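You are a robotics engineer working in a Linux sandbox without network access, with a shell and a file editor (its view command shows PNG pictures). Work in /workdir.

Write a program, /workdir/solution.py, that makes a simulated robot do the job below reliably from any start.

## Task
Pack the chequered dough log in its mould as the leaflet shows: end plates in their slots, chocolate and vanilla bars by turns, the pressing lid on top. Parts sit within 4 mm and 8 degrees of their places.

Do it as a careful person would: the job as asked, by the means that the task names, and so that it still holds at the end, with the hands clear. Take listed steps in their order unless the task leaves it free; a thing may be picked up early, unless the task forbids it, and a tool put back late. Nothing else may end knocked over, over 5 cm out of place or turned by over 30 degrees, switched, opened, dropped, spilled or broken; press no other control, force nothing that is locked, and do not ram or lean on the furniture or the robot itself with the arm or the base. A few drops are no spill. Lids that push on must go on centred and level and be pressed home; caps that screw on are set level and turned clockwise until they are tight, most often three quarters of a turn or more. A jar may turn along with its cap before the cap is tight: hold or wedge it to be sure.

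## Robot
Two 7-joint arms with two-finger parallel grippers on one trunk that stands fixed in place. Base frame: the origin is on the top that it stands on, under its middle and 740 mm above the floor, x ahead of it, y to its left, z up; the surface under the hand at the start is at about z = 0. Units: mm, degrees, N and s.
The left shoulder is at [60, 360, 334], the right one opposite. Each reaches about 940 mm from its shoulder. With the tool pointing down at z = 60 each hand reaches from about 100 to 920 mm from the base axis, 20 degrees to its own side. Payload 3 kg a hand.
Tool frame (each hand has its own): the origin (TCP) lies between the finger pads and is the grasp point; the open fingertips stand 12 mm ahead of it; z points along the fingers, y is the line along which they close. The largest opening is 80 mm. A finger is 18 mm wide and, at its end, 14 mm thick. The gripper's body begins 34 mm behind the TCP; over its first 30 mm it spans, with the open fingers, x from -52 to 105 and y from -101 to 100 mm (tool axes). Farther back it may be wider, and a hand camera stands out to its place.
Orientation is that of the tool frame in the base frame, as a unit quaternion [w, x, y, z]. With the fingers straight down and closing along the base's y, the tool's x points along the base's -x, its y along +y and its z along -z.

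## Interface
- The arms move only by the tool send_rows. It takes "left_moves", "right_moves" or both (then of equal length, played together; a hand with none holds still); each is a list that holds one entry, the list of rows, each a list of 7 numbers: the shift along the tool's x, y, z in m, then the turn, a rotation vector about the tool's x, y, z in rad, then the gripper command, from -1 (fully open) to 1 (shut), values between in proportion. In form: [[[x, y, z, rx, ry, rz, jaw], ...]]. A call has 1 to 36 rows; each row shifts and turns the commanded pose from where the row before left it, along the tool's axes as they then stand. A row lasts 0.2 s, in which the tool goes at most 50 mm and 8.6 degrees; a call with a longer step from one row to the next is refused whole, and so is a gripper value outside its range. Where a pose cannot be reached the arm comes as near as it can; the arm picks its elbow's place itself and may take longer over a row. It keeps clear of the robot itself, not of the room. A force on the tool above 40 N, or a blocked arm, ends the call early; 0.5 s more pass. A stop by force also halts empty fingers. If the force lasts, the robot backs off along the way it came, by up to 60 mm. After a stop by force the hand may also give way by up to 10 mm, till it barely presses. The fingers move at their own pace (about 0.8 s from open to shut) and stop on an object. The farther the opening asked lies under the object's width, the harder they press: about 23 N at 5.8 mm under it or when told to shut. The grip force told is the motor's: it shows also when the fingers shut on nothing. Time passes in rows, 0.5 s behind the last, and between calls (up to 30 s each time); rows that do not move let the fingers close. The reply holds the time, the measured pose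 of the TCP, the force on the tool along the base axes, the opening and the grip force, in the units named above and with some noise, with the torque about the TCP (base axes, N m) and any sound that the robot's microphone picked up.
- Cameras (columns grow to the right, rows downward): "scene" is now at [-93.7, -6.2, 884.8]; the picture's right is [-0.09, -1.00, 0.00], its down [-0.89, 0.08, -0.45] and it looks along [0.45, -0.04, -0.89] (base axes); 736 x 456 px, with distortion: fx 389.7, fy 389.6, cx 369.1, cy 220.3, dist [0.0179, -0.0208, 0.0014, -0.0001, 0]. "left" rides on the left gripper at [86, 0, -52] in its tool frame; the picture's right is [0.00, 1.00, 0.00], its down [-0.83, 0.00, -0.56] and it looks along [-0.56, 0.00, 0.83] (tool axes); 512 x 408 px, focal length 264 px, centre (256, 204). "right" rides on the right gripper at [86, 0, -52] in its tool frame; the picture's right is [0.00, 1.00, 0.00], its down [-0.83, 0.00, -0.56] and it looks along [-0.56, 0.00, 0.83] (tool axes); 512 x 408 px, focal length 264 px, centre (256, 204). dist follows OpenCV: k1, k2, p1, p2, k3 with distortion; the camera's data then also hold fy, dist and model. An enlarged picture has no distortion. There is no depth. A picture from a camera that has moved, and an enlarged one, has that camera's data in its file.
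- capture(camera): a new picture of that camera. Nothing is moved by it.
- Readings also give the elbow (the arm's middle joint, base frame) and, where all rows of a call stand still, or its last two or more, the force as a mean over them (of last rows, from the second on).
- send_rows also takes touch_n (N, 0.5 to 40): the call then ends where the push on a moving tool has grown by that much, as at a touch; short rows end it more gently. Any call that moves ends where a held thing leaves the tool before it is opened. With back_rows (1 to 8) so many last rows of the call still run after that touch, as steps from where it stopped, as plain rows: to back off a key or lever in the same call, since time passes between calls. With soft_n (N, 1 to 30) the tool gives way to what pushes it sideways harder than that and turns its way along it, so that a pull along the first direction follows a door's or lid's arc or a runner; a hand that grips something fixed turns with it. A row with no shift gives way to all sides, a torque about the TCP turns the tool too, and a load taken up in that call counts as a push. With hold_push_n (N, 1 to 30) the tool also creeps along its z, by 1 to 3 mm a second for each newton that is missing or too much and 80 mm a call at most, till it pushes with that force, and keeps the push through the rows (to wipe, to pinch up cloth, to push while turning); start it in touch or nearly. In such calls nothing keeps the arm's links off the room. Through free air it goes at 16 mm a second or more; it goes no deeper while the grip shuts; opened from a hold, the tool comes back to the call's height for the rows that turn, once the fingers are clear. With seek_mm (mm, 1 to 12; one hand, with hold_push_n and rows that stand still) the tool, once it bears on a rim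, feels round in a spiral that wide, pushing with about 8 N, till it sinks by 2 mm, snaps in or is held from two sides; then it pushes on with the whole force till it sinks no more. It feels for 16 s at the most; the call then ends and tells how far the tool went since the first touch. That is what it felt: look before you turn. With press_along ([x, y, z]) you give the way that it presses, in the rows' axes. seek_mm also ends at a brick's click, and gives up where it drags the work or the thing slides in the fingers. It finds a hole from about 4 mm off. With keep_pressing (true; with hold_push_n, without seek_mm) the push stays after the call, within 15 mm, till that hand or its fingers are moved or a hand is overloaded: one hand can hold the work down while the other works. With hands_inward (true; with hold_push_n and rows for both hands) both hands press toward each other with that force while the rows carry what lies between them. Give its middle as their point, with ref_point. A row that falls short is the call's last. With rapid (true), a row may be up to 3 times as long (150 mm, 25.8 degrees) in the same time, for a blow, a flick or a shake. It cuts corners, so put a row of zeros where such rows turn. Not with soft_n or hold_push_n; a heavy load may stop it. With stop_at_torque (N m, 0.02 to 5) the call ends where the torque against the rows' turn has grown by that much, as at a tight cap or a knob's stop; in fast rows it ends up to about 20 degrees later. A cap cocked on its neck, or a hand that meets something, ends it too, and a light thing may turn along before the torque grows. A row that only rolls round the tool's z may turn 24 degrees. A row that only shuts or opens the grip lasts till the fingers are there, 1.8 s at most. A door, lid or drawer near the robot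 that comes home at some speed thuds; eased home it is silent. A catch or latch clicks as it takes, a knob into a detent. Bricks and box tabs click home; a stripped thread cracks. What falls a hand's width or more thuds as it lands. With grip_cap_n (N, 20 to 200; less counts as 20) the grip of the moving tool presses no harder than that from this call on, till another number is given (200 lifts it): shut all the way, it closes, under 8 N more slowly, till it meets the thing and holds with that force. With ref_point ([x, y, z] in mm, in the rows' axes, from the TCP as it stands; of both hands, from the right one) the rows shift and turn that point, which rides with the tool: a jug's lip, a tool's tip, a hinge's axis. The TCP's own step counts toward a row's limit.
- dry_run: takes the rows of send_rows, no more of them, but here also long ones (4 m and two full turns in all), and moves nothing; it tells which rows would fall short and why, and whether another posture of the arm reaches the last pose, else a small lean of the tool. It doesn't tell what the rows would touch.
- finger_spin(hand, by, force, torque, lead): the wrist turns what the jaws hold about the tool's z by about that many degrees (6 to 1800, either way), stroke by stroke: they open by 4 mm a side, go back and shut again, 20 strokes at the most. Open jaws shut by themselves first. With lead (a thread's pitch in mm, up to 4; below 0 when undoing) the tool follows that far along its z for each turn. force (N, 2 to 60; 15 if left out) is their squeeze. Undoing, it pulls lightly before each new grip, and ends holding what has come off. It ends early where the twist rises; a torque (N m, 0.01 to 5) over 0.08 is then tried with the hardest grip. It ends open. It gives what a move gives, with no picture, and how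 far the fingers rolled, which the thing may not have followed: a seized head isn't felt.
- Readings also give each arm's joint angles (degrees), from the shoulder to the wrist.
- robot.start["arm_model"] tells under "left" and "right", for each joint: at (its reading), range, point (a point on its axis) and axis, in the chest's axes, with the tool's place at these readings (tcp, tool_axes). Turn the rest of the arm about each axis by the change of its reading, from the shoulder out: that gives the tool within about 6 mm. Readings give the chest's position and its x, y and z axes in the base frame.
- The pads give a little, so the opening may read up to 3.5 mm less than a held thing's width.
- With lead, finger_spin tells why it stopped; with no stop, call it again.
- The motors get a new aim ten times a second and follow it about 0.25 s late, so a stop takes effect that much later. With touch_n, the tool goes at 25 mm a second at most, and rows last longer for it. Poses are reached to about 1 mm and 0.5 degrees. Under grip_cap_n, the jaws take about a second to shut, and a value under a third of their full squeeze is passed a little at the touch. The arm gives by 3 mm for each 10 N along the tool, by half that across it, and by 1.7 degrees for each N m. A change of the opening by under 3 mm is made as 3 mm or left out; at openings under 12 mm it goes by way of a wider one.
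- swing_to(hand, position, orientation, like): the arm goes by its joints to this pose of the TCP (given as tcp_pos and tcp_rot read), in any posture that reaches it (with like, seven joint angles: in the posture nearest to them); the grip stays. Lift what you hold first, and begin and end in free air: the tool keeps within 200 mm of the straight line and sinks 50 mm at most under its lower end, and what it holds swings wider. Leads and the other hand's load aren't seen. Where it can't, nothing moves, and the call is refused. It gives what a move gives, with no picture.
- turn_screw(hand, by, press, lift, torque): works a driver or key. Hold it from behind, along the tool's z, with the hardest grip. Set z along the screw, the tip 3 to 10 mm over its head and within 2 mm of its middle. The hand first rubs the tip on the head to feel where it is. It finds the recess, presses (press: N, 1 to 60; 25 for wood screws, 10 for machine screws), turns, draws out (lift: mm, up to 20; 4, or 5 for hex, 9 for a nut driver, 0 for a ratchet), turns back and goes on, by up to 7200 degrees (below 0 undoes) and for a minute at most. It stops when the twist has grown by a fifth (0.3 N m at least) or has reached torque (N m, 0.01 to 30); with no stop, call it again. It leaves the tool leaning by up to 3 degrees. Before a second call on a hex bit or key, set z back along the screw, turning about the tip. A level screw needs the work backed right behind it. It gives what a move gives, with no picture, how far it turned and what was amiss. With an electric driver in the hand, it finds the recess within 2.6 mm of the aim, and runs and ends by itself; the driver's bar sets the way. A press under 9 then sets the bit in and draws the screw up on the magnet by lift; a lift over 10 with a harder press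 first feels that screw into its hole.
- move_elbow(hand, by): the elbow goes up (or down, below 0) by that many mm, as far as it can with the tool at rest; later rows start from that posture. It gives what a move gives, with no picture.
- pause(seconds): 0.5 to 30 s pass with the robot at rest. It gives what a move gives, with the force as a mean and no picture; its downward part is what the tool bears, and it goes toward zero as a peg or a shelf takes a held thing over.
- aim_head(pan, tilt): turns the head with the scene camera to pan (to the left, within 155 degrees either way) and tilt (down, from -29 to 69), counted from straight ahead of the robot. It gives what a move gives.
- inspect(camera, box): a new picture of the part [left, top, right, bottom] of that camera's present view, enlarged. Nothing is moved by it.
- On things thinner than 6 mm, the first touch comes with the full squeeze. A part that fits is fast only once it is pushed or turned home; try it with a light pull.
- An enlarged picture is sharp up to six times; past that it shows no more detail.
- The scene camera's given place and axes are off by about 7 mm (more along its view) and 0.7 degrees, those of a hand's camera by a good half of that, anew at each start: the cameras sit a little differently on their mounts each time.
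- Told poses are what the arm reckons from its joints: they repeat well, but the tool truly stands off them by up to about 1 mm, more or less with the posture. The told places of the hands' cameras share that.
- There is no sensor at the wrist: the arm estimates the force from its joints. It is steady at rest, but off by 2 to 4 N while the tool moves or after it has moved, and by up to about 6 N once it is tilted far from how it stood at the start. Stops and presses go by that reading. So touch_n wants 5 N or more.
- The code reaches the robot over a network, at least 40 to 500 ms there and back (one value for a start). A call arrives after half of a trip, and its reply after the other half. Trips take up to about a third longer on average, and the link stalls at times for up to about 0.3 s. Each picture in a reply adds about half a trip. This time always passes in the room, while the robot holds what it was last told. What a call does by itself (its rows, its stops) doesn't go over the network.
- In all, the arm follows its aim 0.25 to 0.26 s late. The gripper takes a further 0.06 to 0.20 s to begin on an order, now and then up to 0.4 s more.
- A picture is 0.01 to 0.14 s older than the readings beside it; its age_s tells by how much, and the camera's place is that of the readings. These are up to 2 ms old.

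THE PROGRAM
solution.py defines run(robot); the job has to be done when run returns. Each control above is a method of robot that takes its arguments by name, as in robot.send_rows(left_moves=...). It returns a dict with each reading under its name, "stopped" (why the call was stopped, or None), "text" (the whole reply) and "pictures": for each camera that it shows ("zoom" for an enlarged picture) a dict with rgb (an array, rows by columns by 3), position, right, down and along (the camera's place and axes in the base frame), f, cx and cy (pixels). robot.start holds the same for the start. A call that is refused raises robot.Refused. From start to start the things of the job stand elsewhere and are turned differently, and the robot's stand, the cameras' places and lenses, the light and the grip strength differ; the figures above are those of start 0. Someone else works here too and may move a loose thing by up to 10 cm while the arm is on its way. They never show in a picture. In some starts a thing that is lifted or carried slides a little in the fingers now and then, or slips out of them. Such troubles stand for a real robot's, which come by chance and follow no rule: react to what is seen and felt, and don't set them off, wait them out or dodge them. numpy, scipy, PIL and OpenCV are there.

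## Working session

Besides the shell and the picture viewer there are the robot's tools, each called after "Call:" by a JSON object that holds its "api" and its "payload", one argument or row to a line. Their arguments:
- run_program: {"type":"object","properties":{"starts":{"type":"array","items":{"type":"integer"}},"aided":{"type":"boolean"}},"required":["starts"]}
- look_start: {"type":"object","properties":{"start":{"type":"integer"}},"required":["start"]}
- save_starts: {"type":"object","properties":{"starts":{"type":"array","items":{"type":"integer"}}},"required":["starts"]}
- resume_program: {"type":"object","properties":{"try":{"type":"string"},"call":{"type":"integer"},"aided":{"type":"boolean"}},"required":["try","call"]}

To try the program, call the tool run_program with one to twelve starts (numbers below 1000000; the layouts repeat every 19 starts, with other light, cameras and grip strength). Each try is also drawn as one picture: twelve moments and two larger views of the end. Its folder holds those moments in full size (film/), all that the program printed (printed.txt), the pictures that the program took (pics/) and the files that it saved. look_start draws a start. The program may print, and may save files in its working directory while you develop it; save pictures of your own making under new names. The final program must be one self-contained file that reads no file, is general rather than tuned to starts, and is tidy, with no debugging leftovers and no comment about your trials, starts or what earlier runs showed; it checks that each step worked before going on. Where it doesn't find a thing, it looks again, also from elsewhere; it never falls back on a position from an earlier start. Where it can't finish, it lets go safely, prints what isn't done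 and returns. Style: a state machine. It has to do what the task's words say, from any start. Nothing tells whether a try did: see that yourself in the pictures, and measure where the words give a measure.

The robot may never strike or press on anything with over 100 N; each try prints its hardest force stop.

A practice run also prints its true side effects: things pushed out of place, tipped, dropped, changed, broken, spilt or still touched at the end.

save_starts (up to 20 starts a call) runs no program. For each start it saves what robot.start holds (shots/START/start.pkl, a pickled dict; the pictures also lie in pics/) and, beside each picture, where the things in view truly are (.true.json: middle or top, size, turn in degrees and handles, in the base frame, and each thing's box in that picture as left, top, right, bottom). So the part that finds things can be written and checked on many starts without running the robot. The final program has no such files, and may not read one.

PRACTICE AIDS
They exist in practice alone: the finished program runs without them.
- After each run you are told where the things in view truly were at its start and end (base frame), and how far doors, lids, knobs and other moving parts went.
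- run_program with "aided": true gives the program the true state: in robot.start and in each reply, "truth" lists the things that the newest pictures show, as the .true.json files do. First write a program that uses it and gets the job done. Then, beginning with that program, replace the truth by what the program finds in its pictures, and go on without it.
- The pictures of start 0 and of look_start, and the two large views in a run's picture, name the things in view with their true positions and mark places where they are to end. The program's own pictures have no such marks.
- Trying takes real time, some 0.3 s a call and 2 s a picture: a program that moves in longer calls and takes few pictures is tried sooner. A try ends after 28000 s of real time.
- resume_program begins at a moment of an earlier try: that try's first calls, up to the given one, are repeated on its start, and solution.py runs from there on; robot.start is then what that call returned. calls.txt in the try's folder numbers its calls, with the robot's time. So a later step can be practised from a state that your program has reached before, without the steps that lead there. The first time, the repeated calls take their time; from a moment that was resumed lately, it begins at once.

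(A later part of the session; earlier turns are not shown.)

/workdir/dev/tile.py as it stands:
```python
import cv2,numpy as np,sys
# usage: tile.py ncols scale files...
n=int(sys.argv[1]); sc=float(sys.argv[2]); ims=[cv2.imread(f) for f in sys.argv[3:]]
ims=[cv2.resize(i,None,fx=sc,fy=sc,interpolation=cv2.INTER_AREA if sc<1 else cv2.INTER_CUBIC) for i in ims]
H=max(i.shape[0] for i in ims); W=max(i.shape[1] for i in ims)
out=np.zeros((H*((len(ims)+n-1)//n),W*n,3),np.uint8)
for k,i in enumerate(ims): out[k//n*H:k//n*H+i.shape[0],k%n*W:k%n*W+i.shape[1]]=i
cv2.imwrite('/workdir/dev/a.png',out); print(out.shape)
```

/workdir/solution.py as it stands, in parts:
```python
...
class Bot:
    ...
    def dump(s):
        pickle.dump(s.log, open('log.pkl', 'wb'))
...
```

Call:
{"api": "run_program", "payload": {
  "starts": [10,13,0],
  "aided": true
}}

```text
start 10: the program ran to its end; ended at 310 s after 223 calls; force stops 0; side effects: none; picture: runs/014_start10/film.png
truly, at the start (base frame, mm): chocolate dough bar middle [256.0, 257.0, 19.0], turned -75.0 degrees; vanilla dough bar middle [243.0, -96.0, 9.0], turned -175.0 degrees; chocolate dough bar middle [277.0, 386.0, 19.0], turned -141.0 degrees; vanilla dough bar middle [294.0, -198.0, 19.0], turned 5.0 degrees; chocolate dough bar middle [360.0, 320.0, 19.0], turned -92.0 degrees; vanilla dough bar middle [299.0, -252.0, 19.0], turned 5.0 degrees; chocolate dough bar middle [410.0, 318.0, 19.0], turned -92.0 degrees; vanilla dough bar middle [307.0, -320.0, 19.0], turned 151.0 degrees; chocolate dough bar middle [438.0, 210.0, 19.0], turned -29.0 degrees; end plate middle [411.0, -270.0, 51.0], turned -85.0 degrees; end plate middle [471.0, -264.0, 51.0], turned -85.0 degrees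; pressing lid middle [401.0, -96.0, 26.0], turned -161.0 degrees; leaflet middle [651.0, 127.0, 133.0], turned -89.0 degrees; mould parts board middle [366.0, -219.0, 12.0], turned -85.0 degrees; dough bar board middle [360.0, 320.0, 5.0], turned -92.0 degrees; log mould middle [370.0, 50.0, 43.0], turned -90.0 degrees
truly, at the end (base frame, mm): chocolate dough bar middle [256.0, 257.0, 19.0], turned -75.0 degrees; vanilla dough bar middle [243.0, -96.0, 9.0], turned -175.0 degrees; chocolate dough bar middle [277.0, 386.0, 19.0], turned -141.0 degrees; vanilla dough bar middle [294.0, -198.0, 19.0], turned 5.0 degrees; chocolate dough bar middle [360.0, 320.0, 19.0], turned -92.0 degrees; vanilla dough bar middle [299.0, -252.0, 19.0], turned 5.0 degrees; chocolate dough bar middle [427.0, 314.0, 19.0], turned -87.0 degrees; vanilla dough bar middle [307.0, -320.0, 19.0], turned 151.0 degrees; chocolate dough bar middle [438.0, 210.0, 19.0], turned -29.0 degrees; end plate middle [411.0, -270.0, 51.0], turned -85.0 degrees; end plate middle [471.0, -264.0, 51.0], turned -85.0 degrees; pressing lid middle [401.0, -96.0, 26.0], turned -161.0 degrees; dough bar board middle [360.0, 320.0, 5.0], turned -92.0 degrees; leaflet middle [651.0, 127.0, 133.0], turned -89.0 degrees; log mould middle [370.0, 50.0, 43.0], turned -90.0 degrees; mould parts board middle [366.0, -219.0, 12.0], turned -85.0 degrees
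0 28.0>17.1/1.4>17.1/1.3 [  1.   1. -14.] 0 [-2. -1.  2.  0.]
0 28.0>17.1/0.8>17.1/0.9 [  1.   1. -14.] 2 [-2. -0. -0. -2.]
0 28.0>17.5/2.0>17.1/1.1 [  0.   3. -14.] 0 [ 1. -2. -1.  0.]
0 28.0>17.1/0.9>17.1/1.0 [ -1.  -0. -14.] 3 [-0.  0.  1.  3.]
0 28.0>17.1/0.9>17.1/1.3 [  1.  -1. -14.] 1 [-1.  1.  1. -1.]
0 28.0>17.1/0.3>17.1/0.8 [  1.  -3. -14.] 1 [-2.  2. -1. -1.]
0 28.0>17.1/0.9>17.1/0.7 [  0.  -0. -14.] 2 [ 2.  0. -0.  2.]
0 28.0>17.1/0.6>17.1/1.2 [  1.  -2. -14.] 2 [-2.  1. -1. -2.]
0 28.0>17.1/0.8>17.1/1.5 [  0.  -2. -14.] 1 [ 1.  2. -2.  1.]
0 28.0>17.1/0.6>17.1/1.3 [  1.  -2. -14.] 2 [-1.  1.  1. -2.]
0 28.0>17.1/0.8>17.1/0.9 [  1.  -2. -14.] 2 [1. 1. 1. 2.]
0 28.0>17.1/0.7>17.1/0.8 [  1.  -2. -14.] 2 [-0.  1.  2. -2.]
0 28.0>17.1/0.6>17.1/0.9 [  2.  -1. -14.] 2 [ 1. -0. -0. -2.]
0 28.0>17.1/0.7>17.1/0.9 [  0.   1. -14.] 1 [ 1. -1.  2. -1.]
0 28.0>17.1/1.0>17.1/1.0 [  1.   0. -14.] 2 [ 0. -0.  1. -2.]
0 28.0>17.1/1.1>17.1/0.7 [  0.  -2. -14.] 0 [-1.  1.  2.  0.]
0 28.0>17.1/1.1>17.1/1.0 [  1.   1. -14.] 2 [ 2. -1.  2. -2.]
0 28.0>17.1/0.7>17.1/0.7 [  0.   1. -14.] 3 [2. 0. 1. 3.]
0 28.0>17.1/1.0>17.1/0.8 [  1.  -1. -14.] 1 [ 1.  1. -3. -1.]
0 28.0>17.1/0.7>17.1/1.0 [ -0.   1. -14.] 2 [-2. -1. -2.  2.]

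start 13: the program ran to its end; ended at 349 s after 223 calls; force stops 0; side effects: none; picture: runs/014_start13/film.png
truly, at the start (base frame, mm): chocolate dough bar middle [235.0, 311.0, 19.0], turned 131.0 degrees; vanilla dough bar middle [301.0, -101.0, 19.0], turned 135.0 degrees; chocolate dough bar middle [314.0, 354.0, 19.0], turned -86.0 degrees; vanilla dough bar middle [306.0, -187.0, 19.0], turned -4.0 degrees; chocolate dough bar middle [364.0, 358.0, 19.0], turned -86.0 degrees; vanilla dough bar middle [301.0, -241.0, 19.0], turned -4.0 degrees; chocolate dough bar middle [414.0, 362.0, 19.0], turned -86.0 degrees; vanilla dough bar middle [254.0, -327.0, 17.0], turned -25.0 degrees; chocolate dough bar middle [438.0, 267.0, 19.0], turned -3.0 degrees; end plate middle [409.0, -277.0, 51.0], turned -94.0 degrees; end plate middle [469.0, -282.0, 51.0], turned -94.0 degrees; pressing lid middle [447.0, -141.0, 28.0], turned -147.0 degrees; leaflet middle [625.0, 79.0, 133.0], turned -90.0 degrees; dough bar board middle [364.0, 358.0, 5.0], turned -86.0 degrees; mould parts board middle [373.0, -220.0, 12.0], turned -94.0 degrees; log mould middle [370.0, 50.0, 43.0], turned -90.0 degrees
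truly, at the end (base frame, mm): chocolate dough bar middle [234.0, 311.0, 19.0], turned 130.0 degrees; vanilla dough bar middle [301.0, -101.0, 19.0], turned 135.0 degrees; chocolate dough bar middle [314.0, 354.0, 19.0], turned -86.0 degrees; vanilla dough bar middle [306.0, -187.0, 19.0], turned -4.0 degrees; chocolate dough bar middle [364.0, 358.0, 19.0], turned -86.0 degrees; vanilla dough bar middle [301.0, -241.0, 19.0], turned -4.0 degrees; chocolate dough bar middle [406.0, 361.0, 19.0], turned -78.0 degrees; vanilla dough bar middle [254.0, -327.0, 17.0], turned -25.0 degrees; chocolate dough bar middle [438.0, 267.0, 19.0], turned -3.0 degrees; end plate middle [409.0, -277.0, 51.0], turned -94.0 degrees; end plate middle [469.0, -282.0, 51.0], turned -94.0 degrees; pressing lid middle [447.0, -141.0, 28.0], turned -147.0 degrees; dough bar board middle [364.0, 358.0, 5.0], turned -86.0 degrees; log mould middle [370.0, 50.0, 43.0], turned -90.0 degrees; mould parts board middle [373.0, -220.0, 12.0], turned -94.0 degrees; leaflet middle [625.0, 79.0, 133.0], turned -90.0 degrees
0 27.9>17.3/0.9>17.3/1.0 [ -0.   0. -14.] 1 [-2. -1.  2.  0.]
0 27.9>17.3/1.2>17.3/1.4 [  1.  -1. -14.] 2 [-2. -0. -0. -2.]
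0 27.9>17.3/0.9>17.3/1.7 [ -1.   2. -14.] 0 [ 1. -2. -1.  0.]
0 27.9>17.3/0.4>17.3/0.9 [ -2.  -1. -16.] 3 [-0.  0.  1.  3.]
0 27.9>17.3/0.5>17.3/1.0 [ -1.  -3. -14.] 1 [-1.  1.  1. -1.]
0 27.9>17.3/0.5>17.3/1.7 [ -0.  -3. -14.] 1 [-2.  2. -1. -1.]
0 27.9>17.3/0.8>17.3/1.4 [ -2.  -0. -14.] 2 [ 2.  0. -0.  2.]
0 27.9>17.3/0.8>17.3/1.3 [  1.  -2. -16.] 2 [-2.  1. -1. -2.]
0 27.9>17.3/0.3>17.3/1.2 [ -1.  -2. -14.] 1 [ 1.  2. -2.  1.]
0 27.9>17.3/0.4>17.3/1.2 [  1.  -1. -14.] 1 [-1.  1.  1. -2.]
0 27.9>17.3/0.2>17.3/0.9 [ -0.  -1. -14.] 2 [1. 1. 1. 2.]
0 27.9>17.3/0.7>17.3/0.6 [  0.  -0. -14.] 2 [-0.  1.  2. -2.]
0 27.9>17.3/1.0>17.3/1.3 [  1.   0. -14.] 2 [ 1. -0. -0. -2.]
0 27.9>17.3/0.6>17.3/0.9 [ -1.   1. -14.] 1 [ 1. -1.  2. -1.]
0 27.9>17.3/0.8>17.3/1.1 [ -0.   0. -14.] 2 [ 0. -0.  1. -2.]
0 27.9>17.3/0.9>17.3/1.1 [ -1.  -1. -14.] 1 [-1.  1.  2.  0.]
0 27.9>17.3/0.6>17.3/0.8 [ -1.   1. -16.] 2 [ 2. -1.  2. -2.]
0 27.9>17.3/0.8>17.3/0.5 [ -1.  -0. -16.] 3 [2. 0. 1. 3.]
0 27.9>17.3/0.7>17.3/1.4 [ -1.  -1. -14.] 1 [ 1.  1. -3. -1.]
0 27.9>17.3/0.7>17.3/0.6 [ -1.   0. -14.] 3 [-2. -1. -2.  2.]

start 0: the program ran to its end; ended at 305 s after 223 calls; force stops 0; side effects: none; picture: runs/014_start0/film.png
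truly, at the start (base frame, mm): chocolate dough bar middle [262.0, 254.0, 19.0], turned -74.0 degrees; vanilla dough bar middle [292.0, -94.0, 19.0], turned -18.0 degrees; chocolate dough bar middle [319.0, 328.0, 19.0], turned -94.0 degrees; vanilla dough bar middle [274.0, -172.0, 19.0], turned -4.0 degrees; chocolate dough bar middle [372.0, 232.0, 19.0], turned -180.0 degrees; vanilla dough bar middle [271.0, -226.0, 19.0], turned -4.0 degrees; chocolate dough bar middle [419.0, 321.0, 19.0], turned -94.0 degrees; vanilla dough bar middle [259.0, -312.0, 19.0], turned 88.0 degrees; chocolate dough bar middle [488.0, 198.0, 18.0], turned 99.0 degrees; end plate middle [379.0, -261.0, 51.0], turned -94.0 degrees; end plate middle [439.0, -265.0, 51.0], turned -94.0 degrees; pressing lid middle [418.0, -175.0, 28.0], turned 167.0 degrees; leaflet middle [656.0, 74.0, 133.0], turned -91.0 degrees; dough bar board middle [369.0, 324.0, 5.0], turned -94.0 degrees; log mould middle [370.0, 50.0, 43.0], turned -90.0 degrees; mould parts board middle [342.0, -203.0, 12.0], turned -94.0 degrees
truly, at the end (base frame, mm): chocolate dough bar middle [262.0, 254.0, 19.0], turned -74.0 degrees; vanilla dough bar middle [292.0, -94.0, 19.0], turned -18.0 degrees; chocolate dough bar middle [319.0, 328.0, 19.0], turned -94.0 degrees; vanilla dough bar middle [274.0, -172.0, 19.0], turned -4.0 degrees; chocolate dough bar middle [372.0, 232.0, 19.0], turned -180.0 degrees; vanilla dough bar middle [271.0, -226.0, 19.0], turned -4.0 degrees; chocolate dough bar middle [401.0, 321.0, 19.0], turned -90.0 degrees; vanilla dough bar middle [259.0, -312.0, 19.0], turned 88.0 degrees; chocolate dough bar middle [488.0, 198.0, 18.0], turned 99.0 degrees; end plate middle [379.0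, -261.0, 51.0], turned -94.0 degrees; end plate middle [439.0, -265.0, 51.0], turned -94.0 degrees; pressing lid middle [418.0, -175.0, 28.0], turned 167.0 degrees; dough bar board middle [369.0, 324.0, 5.0], turned -94.0 degrees; log mould middle [370.0, 50.0, 43.0], turned -90.0 degrees; leaflet middle [656.0, 74.0, 133.0], turned -91.0 degrees; mould parts board middle [342.0, -203.0, 12.0], turned -94.0 degrees
0 28.0>17.3/0.7>17.8/1.3 [ -1.   2. -14.] 1 [-2. -1.  2.  0.]
0 28.0>17.3/0.9>17.4/1.2 [ -0.   0. -16.] 2 [-2. -0. -0. -2.]
0 28.0>17.8/2.3>17.5/1.0 [ -1.   2. -16.] 0 [ 1. -2. -1.  0.]
0 28.0>17.4/0.1>17.4/1.1 [ -2.  -1. -14.] 3 [-0.  0.  1.  3.]
0 28.0>17.3/0.4>17.5/1.3 [ -1.  -1. -16.] 1 [-1.  1.  1. -1.]
0 28.0>17.3/0.5>17.5/0.8 [ -1.  -3. -14.] 1 [-2.  2. -1. -1.]
0 28.0>17.3/0.9>17.5/0.7 [ -2.  -1. -14.] 1 [ 2.  0. -0.  2.]
0 28.0>17.3/0.1>17.5/0.8 [ -0.   0. -14.] 3 [-2.  1. -1. -2.]
0 28.0>17.3/0.7>17.5/1.5 [ -1.  -2. -14.] 1 [ 1.  2. -2.  1.]
0 28.0>17.3/0.7>17.4/0.7 [ -1.  -2. -14.] 2 [-1.  1.  1. -2.]
0 28.0>17.3/0.9>17.4/0.9 [ -1.  -2. -16.] 2 [1. 1. 1. 2.]
0 28.0>17.3/0.9>17.5/1.1 [  0.  -2. -16.] 3 [-0.  1.  2. -2.]
0 28.0>17.3/1.0>17.4/0.9 [ -0.   0. -14.] 2 [ 1. -0. -0. -2.]
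0 28.0>17.3/0.3>17.4/1.4 [ -1.  -0. -14.] 2 [ 1. -1.  2. -1.]
0 28.0>17.3/0.7>17.4/1.2 [ -0.   0. -14.] 2 [ 0. -0.  1. -2.]
0 28.0>17.3/0.8>17.4/0.8 [ -1.   0. -14.] 0 [-1.  1.  2.  0.]
0 28.0>17.3/0.6>17.5/0.9 [ -1.   0. -14.] 2 [ 2. -1.  2. -2.]
0 28.0>17.3/0.6>17.5/0.4 [ -1.  -0. -14.] 3 [2. 0. 1. 3.]
0 28.0>17.3/0.9>17.5/1.5 [ -1.  -1. -14.] 1 [ 1.  1. -3. -1.]
0 28.0>17.3/0.3>17.5/1.1 [ -1.   2. -14.] 2 [-2. -1. -2.  2.]
```

```bash
cd /workdir; python3 - <<'EOF'
import pickle,json,numpy as np
np.set_printoptions(precision=1,suppress=True,linewidth=200)
s=pickle.load(open('shots/0/start.pkl','rb'))
for h in ('left','right'):
    m=s['arm_model'][h]
    print(h, {k:(np.array(v).tolist()) for k,v in m.items()})
for i in range(19):
    T=json.load(open(f'shots/{i}/pics/000_scene.true.json'))['things']
    s=pickle.load(open(f'shots/{i}/start.pkl','rb'))
    mo=[t for t in T if t['name']=='log mould'][0]
    print(i, mo['centre'][:2], len([t for t in T if 'bar' in t['name'] and 'board' not in t['name']]), s['chest position'], np.round(s['left_tcp_pos']), np.round(s['right_tcp_pos']), s['head pan, tilt'])
EOF
```

```text
left {'at': [4.84, 1.81, -0.59, 128.08, 0.09, 50.11, 4.34], 'range': [[-164.0, 164.0], [-99.0, 99.0], [-164.0, 164.0], [6.0, 174.0], [-164.0, 164.0], [-33.0, 179.0], [-209.0, 119.0]], 'point': [[60.0, 360.0, 0.0], [60.0, 360.0, 0.0], [70.0, 359.2, 315.9], [152.2, 353.0, 313.3], [498.8, 327.3, 130.2], [498.8, 327.3, 130.2], [586.5, 320.8, 23.2]], 'axis': [[0.0, 0.0, -1.0], [0.0844, 0.9964, 0.0], [-0.0316, 0.0027, -0.9995], [0.0741, 0.9972, 0.0003], [-0.7651, 0.0567, 0.6414], [0.0731, 0.9973, -0.0009], [0.0003, 0.0009, 1.0]], 'slides': [False, False, False, False, False, False, False], 'tcp': [586.5, 320.7, -76.8], 'tool_axes': [[-1.0, -0.0025, 0.0003],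 [-0.0025, 1.0, -0.0009], [-0.0003, -0.0009, -1.0]]}
right {'at': [10.75, 2.92, 5.04, 110.99, -0.36, 66.02, 15.85], 'range': [[-164.0, 164.0], [-99.0, 99.0], [-164.0, 164.0], [6.0, 174.0], [-164.0, 164.0], [-33.0, 179.0], [-209.0, 119.0]], 'point': [[60.0, -360.0, 0.0], [60.0, -360.0, 0.0], [75.8, -357.0, 315.6], [155.1, -334.6, 311.4], [525.0, -229.6, 231.3], [525.0, -229.6, 231.3], [609.8, -205.6, 124.4]], 'axis': [[0.0, 0.0, 1.0], [-0.1865, 0.9825, 0.0], [0.0501, 0.0095, 0.9987], [-0.272, 0.9623, 0.0045], [0.8793, 0.2504, -0.4052], [-0.2745, 0.9616, -0.0013], [0.0017, -0.0009, -1.0]], 'slides': [False, False, False, False, False, False, False], 'tcp': [610.0, -205.7, 24.4], 'tool_axes': [[-1.0, -0.0014, -0.0017], [-0.0014, 1.0, -0.0009], [0.0017, -0.0009, -1.0]]}
0 [370.0, 50.0] 9 [-0.1, -0.1, 334.1] [586. 321. 257.] [ 610. -206.  358.] [-5.3, 63.4]
1 [370.0, -50.0] 9 [-0.1, 0.0, 334.1] [541. 171. 320.] [ 459. -290.  272.] [-1.5, 63.6]
2 [370.0, -50.0] 9 [0.1, -0.1, 334.1] [625. 151. 316.] [ 474. -301.  321.] [-0.8, 59.3]
3 [370.0, -150.0] 9 [0.1, 0.1, 333.9] [586.  59. 286.] [ 393. -352.  333.] [-14.5, 63.6]
4 [370.0, 50.0] 9 [0.0, 0.0, 334.0] [554. 214. 363.] [ 558. -188.  326.] [-1.9, 62.4]
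5 [370.0, 50.0] 9 [-0.1, -0.0, 334.2] [604. 248. 304.] [ 540. -156.  345.] [1.5, 64.0]
6 [370.0, -50.0] 9 [0.1, 0.0, 334.2] [519. 171. 293.] [ 573. -373.  312.] [-6.0, 62.6]
7 [370.0, 100.0] 9 [0.1, 0.2, 334.0] [480. 470. 273.] [ 660. -128.  279.] [11.0, 62.3]
8 [370.0, -50.0] 10 [0.1, -0.2, 334.0] [644. 212. 320.] [ 464. -340.  307.] [-14.5, 62.7]
9 [320.0, 50.0] 9 [-0.1, 0.1, 333.9] [516. 339. 299.] [ 566. -223.  339.] [1.7, 65.2]
10 [370.0, 50.0] 9 [0.1, 0.2, 334.1] [581. 326. 263.] [ 487. -175.  312.] [6.4, 62.5]
11 [370.0, -50.0] 9 [0.0, -0.1, 334.1] [600. 141. 274.] [ 487. -247.  277.] [-14.6, 63.7]
12 [370.0, -50.0] 9 [0.1, 0.1, 334.0] [653. 199. 363.] [ 538. -274.  286.] [-13.5, 63.4]
13 [370.0, 50.0] 9 [0.2, -0.1, 333.9] [547. 392. 294.] [ 567. -118.  328.] [4.8, 64.2]
14 [370.0, -50.0] 9 [0.1, 0.1, 334.1] [603. 160. 263.] [ 537. -325.  270.] [-0.1, 62.6]
15 [320.0, 100.0] 9 [0.1, 0.0, 334.0] [427. 336. 366.] [ 684. -125.  352.] [13.2, 60.9]
16 [370.0, 0.0] 9 [0.0, 0.2, 334.0] [490. 259. 343.] [ 545. -268.  259.] [7.5, 65.0]
17 [370.0, 50.0] 9 [0.0, -0.0, 334.1] [557. 310. 346.] [ 613. -166.  297.] [3.9, 62.5]
18 [370.0, -50.0] 9 [0.0, -0.1, 334.0] [571. 156. 326.] [ 543. -361.  352.] [0.0, 63.6]
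```

Call:
{"api": "save_starts", "payload": {
  "starts": [19,20,21,22,23,24,25,26,27,28,29,30,31,32,33,34,35,36,37]
}}

```text
shots/19: start.pkl, pics/000_scene.true.json, pics/000_right.true.json, pics/000_left.true.json
shots/20: start.pkl, pics/000_scene.true.json, pics/000_right.true.json, pics/000_left.true.json
shots/21: start.pkl, pics/000_scene.true.json, pics/000_right.true.json, pics/000_left.true.json
shots/22: start.pkl, pics/000_scene.true.json, pics/000_right.true.json, pics/000_left.true.json
shots/23: start.pkl, pics/000_scene.true.json, pics/000_right.true.json, pics/000_left.true.json
shots/24: start.pkl, pics/000_scene.true.json, pics/000_right.true.json, pics/000_left.true.json
shots/25: start.pkl, pics/000_scene.true.json, pics/000_right.true.json, pics/000_left.true.json
shots/26: start.pkl, pics/000_scene.true.json, pics/000_right.true.json, pics/000_left.true.json
shots/27: start.pkl, pics/000_scene.true.json, pics/000_right.true.json, pics/000_left.true.json
shots/28: start.pkl, pics/000_scene.true.json, pics/000_right.true.json, pics/000_left.true.json
shots/29: start.pkl, pics/000_scene.true.json, pics/000_right.true.json, pics/000_left.true.json
shots/30: start.pkl, pics/000_scene.true.json, pics/000_right.true.json, pics/000_left.true.json
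shots/31: start.pkl, pics/000_scene.true.json, pics/000_right.true.json, pics/000_left.true.json
shots/32: start.pkl, pics/000_scene.true.json, pics/000_right.true.json, pics/000_left.true.json
shots/33: start.pkl, pics/000_scene.true.json, pics/000_right.true.json, pics/000_left.true.json
shots/34: start.pkl, pics/000_scene.true.json, pics/000_right.true.json, pics/000_left.true.json
shots/35: start.pkl, pics/000_scene.true.json, pics/000_right.true.json, pics/000_left.true.json
shots/36: start.pkl, pics/000_scene.true.json, pics/000_right.true.json, pics/000_left.true.json
shots/37: start.pkl, pics/000_scene.true.json, pics/000_right.true.json, pics/000_left.true.json
```

```bash
cd /workdir; python3 - <<'EOF'
import json,numpy as np
for i in range(19):
    A=json.load(open(f'shots/{i}/pics/000_scene.true.json'))['things']
    B=json.load(open(f'shots/{i+19}/pics/000_scene.true.json'))['things']
    d=[]
    for a in A:
        c=[np.linalg.norm(np.array(a['centre'])-b['centre']) for b in B if b['name']==a['name']]
        if c: d.append(min(c))
    print(i,len(A),len(B),np.round(max(d)), sorted({t['name'] for t in A+B}-{'chocolate dough bar','vanilla dough bar','end plate','pressing lid','leaflet','dough bar board','log mould','mould parts board'}))
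EOF
python3 dev/tile.py 4 0.66 $(for i in $(seq 19 34); do echo shots/$i/pics/000_scene.png; done)
```

```text
0 16 16 0.0 []
1 16 16 0.0 ['barrel cap']
2 16 16 1.0 []
3 16 16 1.0 ['barrel cap']
4 16 16 1.0 []
5 16 16 0.0 []
6 16 16 0.0 []
7 16 16 1.0 []
8 16 16 0.0 ['barrel cap']
9 16 15 1.0 []
10 16 15 1.0 []
11 16 16 0.0 []
12 15 16 0.0 []
13 16 16 0.0 []
14 16 16 1.0 []
15 15 16 1.0 []
16 16 16 1.0 []
17 16 15 0.0 []
18 16 16 1.0 []
(1204, 1944, 3)
```

View /workdir/dev/a.png

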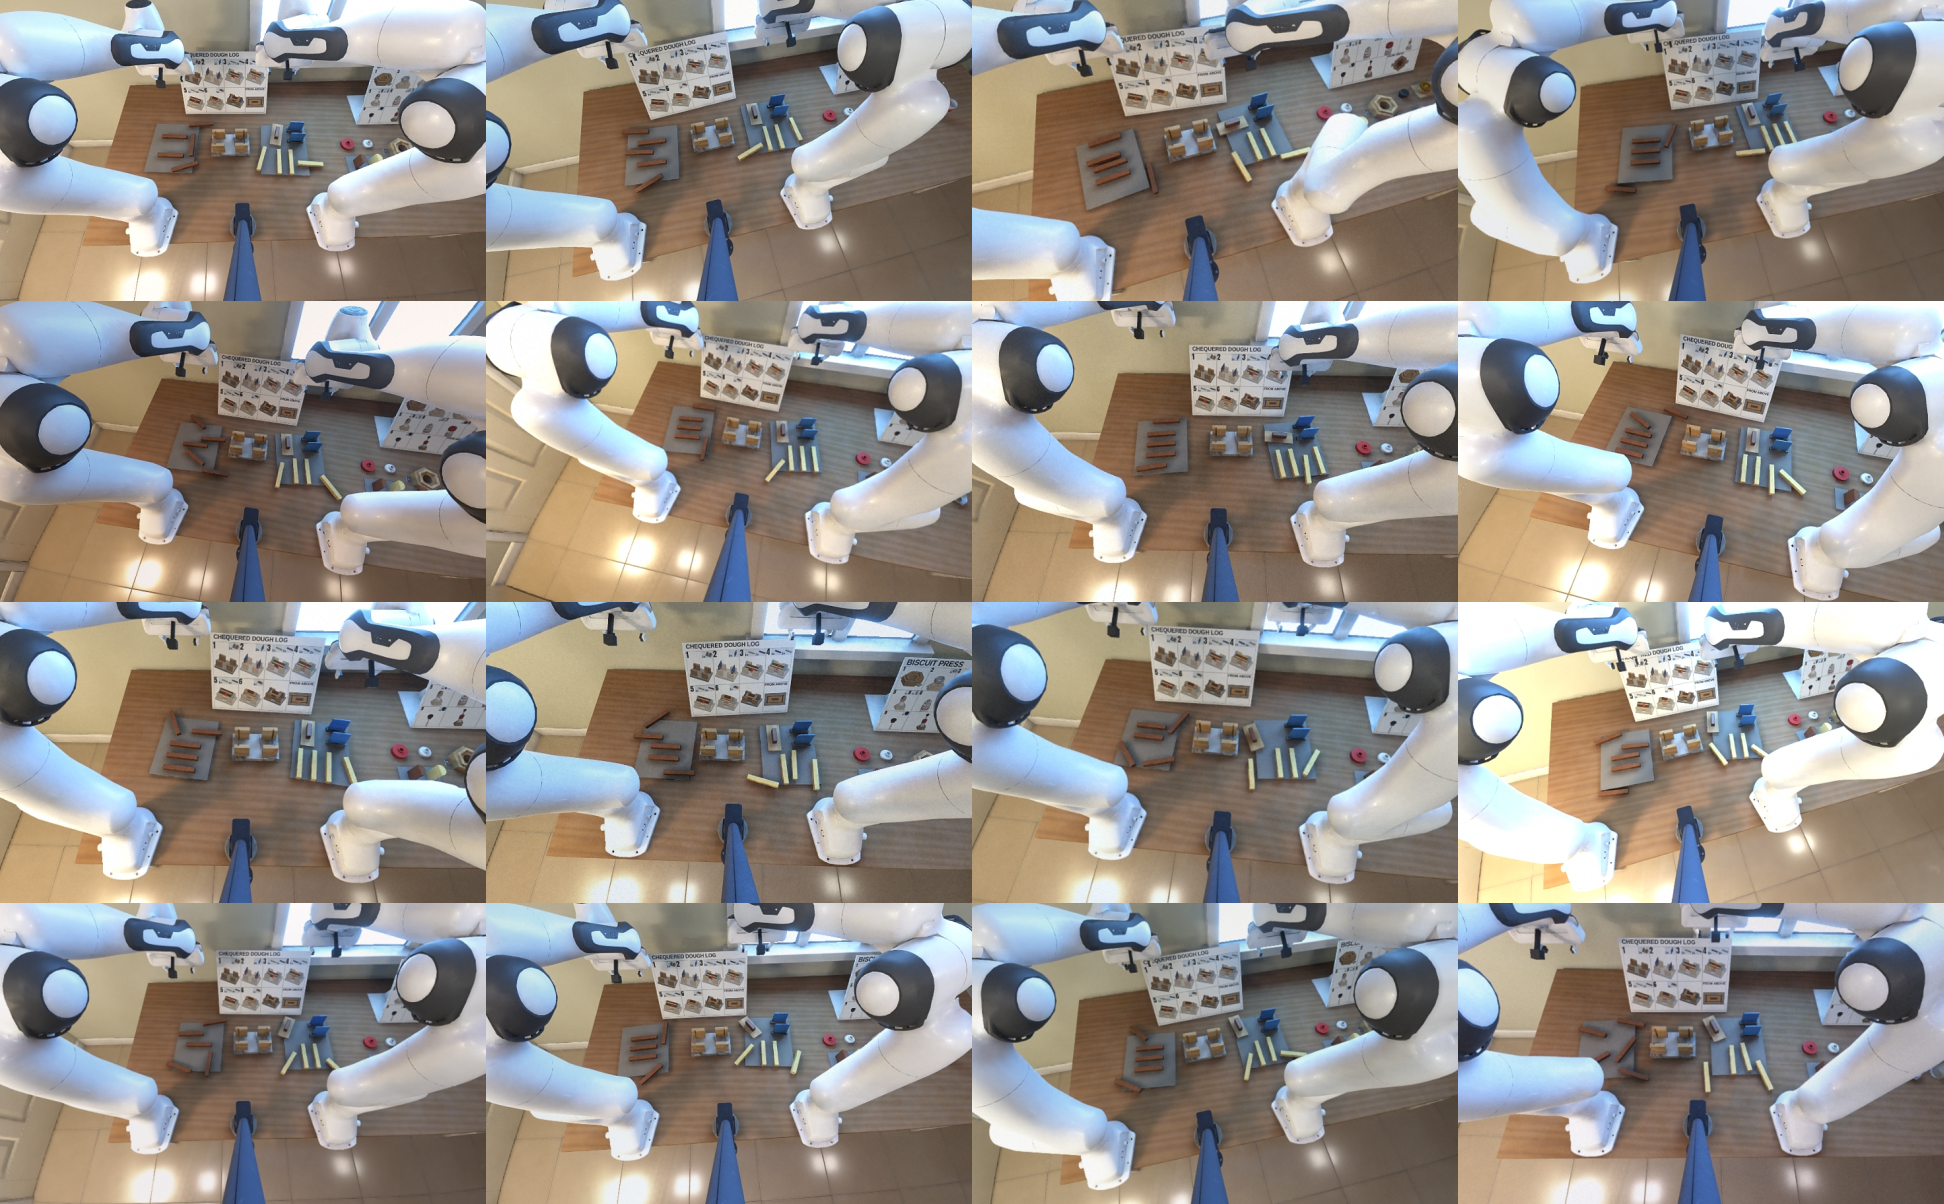

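```bash
mkdir -p /workdir/src; cd /workdir; cat > src/a_geometry.py <<'EOF'
"""Packs the chequered dough log: two end plates, nine bars by turns, then the pressing lid.

Lengths are in mm, angles in degrees. Poses are 4 x 4 matrices in the base frame.
"""
import itertools

import cv2
import numpy as np
from scipy.optimize import least_squares
from scipy.spatial import ConvexHull
from scipy.spatial.transform import Rotation

X, Y, Z = np.eye(3)
SIGNS = (-1, 1)


# ---------------------------------------------------------------- geometry

def unit(v):
    v = np.asarray(v, float)
    return v / np.maximum(np.linalg.norm(v, axis=-1, keepdims=True), 1e-12)


def dot(a, b):
    return np.sum(a * b, axis=-1)


def apply(R, v):
    return np.einsum('...ij,...j->...i', R, v)


def turn(axis, degrees):
    """Rotation matrix (or a stack of them) about a unit axis."""
    K, a = np.cross(np.eye(3), axis), np.radians(degrees)[..., None, None]
    return np.eye(3) + np.sin(a) * K + (1 - np.cos(a)) * (K @ K)


def turn_vector(R):
    return Rotation.from_matrix(R).as_rotvec(degrees=True)


def turn_by(vector):
    return Rotation.from_rotvec(vector, degrees=True).as_matrix()


def angle_about(axis, a, b):
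    """The turn about an axis that takes direction a to direction b."""
    return np.degrees(np.arctan2(dot(axis, np.cross(a, b)), dot(a, b) - dot(axis, a) * dot(axis, b)))


def frame(p=(0, 0, 0), R=np.eye(3)):
    T = np.eye(4)
    T[:3, :3], T[:3, 3] = R, p
    return T


def flat(x, y, z, yaw=0.0):
    return frame((x, y, z), turn(Z, yaw))


def inverse(T):
    return frame(-T[:3, :3].T @ T[:3, 3], T[:3, :3].T)


def carry(T, points):
    return np.asarray(points, float) @ T[:3, :3].T + T[:3, 3]


def raised(T, by):
    return frame((0, 0, by)) @ T


def at_height(T, z):
    return raised(T, z - T[2, 3])


def yaw_of(T):
    return angle_about(Z, X, T[:3, 0])


def tilt_of(T):
    return np.degrees(np.arccos(min(1.0, abs(T[2, 2]))))


def apart(A, B):
    """Distance and angle between two poses."""
    return np.linalg.norm(A[:3, 3] - B[:3, 3]), np.linalg.norm(turn_vector(A[:3, :3].T @ B[:3, :3]))


def glide(way, step=25.0, twist=7.5):
    """Poses in even, straight steps through the corners of a way, without its first."""
    poses = []
    for A, B in zip(way, way[1:]):
        spin, shift = turn_vector(A[:3, :3].T @ B[:3, :3]), B[:3, 3] - A[:3, 3]
        n = int(np.ceil(max(np.linalg.norm(shift) / step, np.linalg.norm(spin) / twist, 1)))
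        poses += [frame(A[:3, 3] + shift * s, A[:3, :3] @ turn_by(spin * s)) for s in np.arange(1, n + 1) / n]
    return poses


DOWNWARD = frame(R=np.diag([-1.0, 1, -1]))
HALF_TURN = flat(0, 0, 0, 180)


class Boxes:
    """A set of boxes, each with a pose and half sizes: the bulk of things, to keep clear of."""

    def __init__(self, poses=(), halves=()):
        self.poses, self.halves = np.reshape(poses, (-1, 4, 4)), np.reshape(halves, (-1, 3))

    @classmethod
    def spanning(cls, *spans):
        """Boxes from their (low, high) along x, y and z."""
        spans = np.array(spans, float)
        return cls([frame(s.mean(1)) for s in spans], np.ptp(spans, axis=2) / 2)

    def __add__(self, other):
        return Boxes(np.concatenate([self.poses, other.poses]), np.concatenate([self.halves, other.halves]))

    def at(self, *poses):
        """A copy of these boxes at each of the poses."""
        return Boxes(np.array(poses)[:, None] @ self.poses, np.tile(self.halves, (len(poses), 1)))

    def distance(self, points):
        """From each point to the nearest box."""
        local = np.einsum('bji,...bj->...bi', self.poses[:, :3, :3], points[..., None, :] - self.poses[:, :3, 3])
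        return np.linalg.norm(np.maximum(np.abs(local) - self.halves, 0), axis=-1).min(-1, initial=1e3)

    def gap(self, other, far=60.0):
        """The least gap to other boxes by their separating planes, below 0 where they overlap."""
        offset = other.poses[None, :, :3, 3] - self.poses[:, None, :3, 3]
        reach = np.linalg.norm(self.halves, axis=1)[:, None] + np.linalg.norm(other.halves, axis=1)
        i, j = np.nonzero(np.linalg.norm(offset, axis=2) - reach < far)
        A, B = self.poses[i, :3, :3], other.poses[j, :3, :3]
        a, b = A.swapaxes(1, 2), B.swapaxes(1, 2)
        crossed = np.cross(a[:, :, None], b[:, None]).reshape(-1, 9, 3)
        crossed = np.where(np.linalg.norm(crossed, axis=2, keepdims=True) > 1e-3, unit(crossed), a[:, :1])
        n = np.concatenate([a, b, crossed], 1)
        gaps = np.abs(apply(n, offset[i, j])) - apply(np.abs(n @ A), self.halves[i]) - apply(np.abs(n @ B), other.halves[j])
        return gaps.max(1, initial=-1e3).min(initial=far)


def two_turns(w1, w2, a, b, sign):
    """Angles about the square axes w2, then w1, that take vector a to vector b."""
    s, t = dot(w1, b), dot(w2, a)
    with np.errstate(invalid='ignore'):
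        u = sign * np.sqrt(dot(a, a) - s * s - t * t)
    c = s[..., None] * w1 + t[..., None] * w2 + u[..., None] * np.cross(w1, w2)
    return angle_about(w1, c, b), angle_about(w2, a, c)


class Kinematics:
    """Forward and inverse kinematics of one arm, from the robot's own description."""

    def __init__(self, model, chest):
        self.at = np.array(model['at'], float)
        self.low, self.high = np.array(model['range'], float).T
        self.point = np.array(model['point'], float) + chest
        self.axis = unit(model['axis'])
        self.tcp = np.array(model['tcp'], float) + chest
        self.tool = Rotation.from_matrix(np.array(model['tool_axes'], float).T).as_matrix()

    def forward(self, q):
        """Joint points, joint axes, TCP and tool axes for a stack of postures."""
        q = np.atleast_2d(q)
        R, t = np.tile(np.eye(3), (len(q), 1, 1)), np.zeros((len(q), 3))
        points, axes = [], []
        for j in range(7):
            points.append(R @ self.point[j] + t)
            axes.append(R @ self.axis[j])
            R = R @ turn(self.axis[j], q[:, j] - self.at[j])
            t = points[-1] - R @ self.point[j]
        return np.stack(points, 1), np.stack(axes, 1), R @ self.tcp + t, R @ self.tool

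    def poses(self, q):
        return [frame(p, R) for p, R in zip(*self.forward(q)[2:])]

    def postures(self, T, step=5.0):
        """All postures within the joint ranges that reach a pose, for each step of the last joint."""
        w, (S, E, W, F) = self.axis, self.point[[1, 3, 5, 6]]
        R = T[:3, :3] @ self.tool.T
        d7 = np.arange(self.low[6], self.high[6], step) - self.at[6]
        G = R @ turn(w[6], -d7)
        wrist = T[:3, 3] + R @ (F - self.tcp) + G @ (W - F)
        a, b = np.linalg.norm(S - E), np.linalg.norm(W - E)
        cosine = (a * a + b * b - dot(wrist - S, wrist - S)) / (2 * a * b)
        ok = np.abs(cosine) < 1
        d7, G, wrist = d7[ok], G[ok], wrist[ok]
        bend = angle_about(w[3], S - E, W - E)
        d4 = np.sign(bend) * np.degrees(np.arccos(cosine[ok])) - bend
        R4 = turn(w[3], d4)
        shoulder = E - W + apply(R4.swapaxes(1, 2), S - E)
        found = []
        for flip in SIGNS:
            d5, d6 = two_turns(w[4], w[5], apply(G.swapaxes(1, 2), S - wrist), shoulder, flip)
            rest = G @ (R4 @ turn(w[4], np.nan_to_num(d5)) @ turn(w[5], np.nan_to_num(d6))).swapaxes(1, 2)
            for side in SIGNS:
                d1, d2 = two_turns(w[0], w[1], w[2], rest @ w[2], side)
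                first = turn(w[0], np.nan_to_num(d1)) @ turn(w[1], np.nan_to_num(d2))
                d3 = angle_about(w[2], w[1], first.swapaxes(1, 2) @ rest @ w[1])
                found.append(np.stack([d1, d2, d3, d4, d5, d6, d7], 1) + self.at)
        middle = (self.low + self.high) / 2
        q = (np.concatenate(found) - middle + 180) % 360 - 180 + middle
        return q[self.slack(q) > 0]

    def slack(self, q):
        """Degrees to the nearest joint limit."""
        return np.minimum(q - self.low, self.high - q).min(-1)

    def step(self, q, T):
        """The postures that reach a near pose from a stack of postures, with the least joint motion."""
        for _ in range(2):
            points, axes, tcp, tool = self.forward(q)
            spin = np.cross(tool.swapaxes(1, 2), T[:3, :3].T).sum(1) / 2
            miss = np.hstack([(T[:3, 3] - tcp) / 300, spin])
            J = np.concatenate([np.cross(axes, tcp[:, None] - points) / 300, axes], 2)
            q = q + np.degrees(J @ np.linalg.solve(J.swapaxes(1, 2) @ J + 1e-4 * np.eye(6), miss[..., None]))[..., 0]
        return q
EOF
cat > dev/p1.py <<'EOF'
import pickle,json,time,sys
exec(open('/workdir/src/a_geometry.py').read())
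np.set_printoptions(precision=0,suppress=True,linewidth=200)
s=pickle.load(open('shots/0/start.pkl','rb'))
K={h:Kinematics(s['arm_model'][h],np.array(s['chest position'])) for h in('left','right')}
def selfgap(k,q):
    P,A,t,R=k.forward(q)
    ends=np.stack([t[:,None]+apply(R[:,None],np.array([[0,104,-40],[0,-104,-40],[0,104,-95],[0,-104,-95],[105,0,-60],[0,0,0]]))],0)[0]
    ends=np.concatenate([ends],1)
    base=k.point[0]
    d=np.linalg.norm(ends[...,:2]-base[:2],axis=2).min(1)-95
    w=np.stack([P[:,5],P[:,6]],1)
    d2=np.linalg.norm(w[...,:2]-base[:2],axis=2).min(1)-150
    return np.minimum(d,d2)
def follow(k,q,poses):
    m=np.minimum(k.slack(q),selfgap(k,q)/3); idx=np.arange(len(q))
    for T in poses:
        ok=m>2; q,m,idx=q[ok],m[ok],idx[ok]
        if not len(q): break
        n=k.step(q,T); m=np.minimum.reduce([m,k.slack(n),selfgap(k,n)/3,30-np.abs(n-q).max(1)]); q=n
    ok=m>2
    return q[ok],m[ok],idx[ok]
def spin(A,B,sense):
    d=(yaw_of(B)-yaw_of(A))%360-(360 if sense<0 else 0)
    return [frame(A[:3,3]+(B[:3,3]-A[:3,3])*s,turn(Z,d*s)@A[:3,:3]) for s in (0,1/3,2/3,1)],d
for i in range(19):
    T=json.load(open(f'shots/{i}/pics/000_scene.true.json'))['things']
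    mo=[t for t in T if t['name']=='log mould'][0]['centre']
    t0=time.time();out=[]
    for t in T:
        if not (t['name'].endswith(' bar') or t['name'] in('end plate','pressing lid')): continue
        x,y,z=t['centre']; pl=t['name']=='end plate'
        best={}
        for h,k in K.items():
            for f in(0,180):
                G=flat(x,y,84 if pl else z+13.5,t['yaw']+f)@DOWNWARD
                Q=k.postures(G)
                if not len(Q): continue
                Q=Q[(np.abs(Q[:,0])<100)&(np.abs(Q[:,2])<100)]
                q1,m1,i1=follow(k,Q,glide([G,at_height(G,150)]))
                if len(q1): best['g'+h[0]]=max(best.get('g'+h[0],0),m1.max())
                for py in((0,180) if pl else(-90,90)):
                    P=flat(mo[0],mo[1],94 if pl else 43,py)@DOWNWARD
                    for se in SIGNS:
                        w,d=spin(at_height(G,150),at_height(P,150),se)
                        if abs(d)>270 or not len(q1): continue
                        q2,m2,i2=follow(k,q1,glide(w+[P]))
                        if len(q2):
                            m=np.minimum(m2,m1[i2]); j=m.argmax()
                            if m[j]>best.get(h,(0,))[0]: best[h]=(m[j],Q[i1[i2[j]]],q2[j])
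        b=max([best.get(h,(0,))[0] for h in K])
        if b<7: print('  ',i,t['name'],t['centre'],t['yaw'],{h:(np.round(v[0]),*v[1:]) if isinstance(v,tuple) else round(v) for h,v in best.items()})
    print(i,round(time.time()-t0,1))
EOF
python3 dev/p1.py
```

```text
0 5.6
   1 vanilla dough bar [322.0, -422.0, 19.0] -177.0 {}
1 5.1
2 6.0
   3 vanilla dough bar [307.0, -440.0, 19.0] 1.0 {}
   3 vanilla dough bar [308.0, -493.0, 19.0] 1.0 {'gr': 4}
3 3.8
4 4.5
5 5.1
   6 vanilla dough bar [294.0, -407.0, 19.0] 6.0 {'gr': 3}
6 4.8
7 5.0
8 4.9
9 4.0
10 4.8
11 4.5
12 4.8
13 4.5
   14 vanilla dough bar [255.0, -426.0, 18.0] -103.0 {}
14 4.2
15 4.1
16 5.3
17 5.3
   18 vanilla dough bar [308.0, -419.0, 19.0] 13.0 {}
18 4.3
```

```bash
cd /workdir; cat > dev/e11.py <<'EOF'
import pickle
def run(robot):
    S = robot.start
    chest = np.array(S['chest position'])
    log = {'truth': S['truth'], 'start': {k: v for k, v in S.items() if k != 'pictures'}}
    def swing(h, k, q):
        T = k.poses(np.array(q, float))[0]
        x, y, z, w = Rotation.from_matrix(T[:3, :3]).as_quat()
        return robot.swing_to(hand=h, position=T[:3, 3].tolist(), orientation=[w, x, y, z], like=[float(v) for v in q])
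    K = {h: Kinematics(S['arm_model'][h], chest) for h in ('left', 'right')}
    for h in K:
        q = S[h + '_joint angles']
        swing(h, K[h], [q[0], -25, 0, 125, 0, 80, q[6]])
        r = swing(h, K[h], [-60, -25, 0, 125, 0, 80, -45])
    r = robot.aim_head(pan=0, tilt=62)
    r = robot.capture(camera='scene'); pic = r['pictures']['scene']
    log['full'] = pic; log['truth'] = r['truth']
    def proj(P):
        d = np.asarray(P, float) - pic['position']; z = d @ pic['along']
        return np.stack([pic['cx'] + pic['f'] * (d @ pic['right']) / z, pic['cy'] + pic['f'] * (d @ pic['down']) / z], -1)
    log['tiles'] = []
    for xs in ((140, 420), (380, 700)):
        for ys in ((0, 560), (-600, 40)):
            u = proj([[x, y, 20] for x in xs for y in ys])
            box = np.clip([*u.min(0), *u.max(0)], 0, [736, 456] * 2)
            z = robot.inspect(camera='scene', box=box.tolist())['pictures']['zoom']
            log['tiles'].append(z)
    print([(round(z['f'] / pic['f'], 2), z['rgb'].shape) for z in log['tiles']])
    pickle.dump(log, open('log.pkl', 'wb'))
EOF
cat src/a_geometry.py dev/e11.py > solution.py
```

```text
(no output)
```

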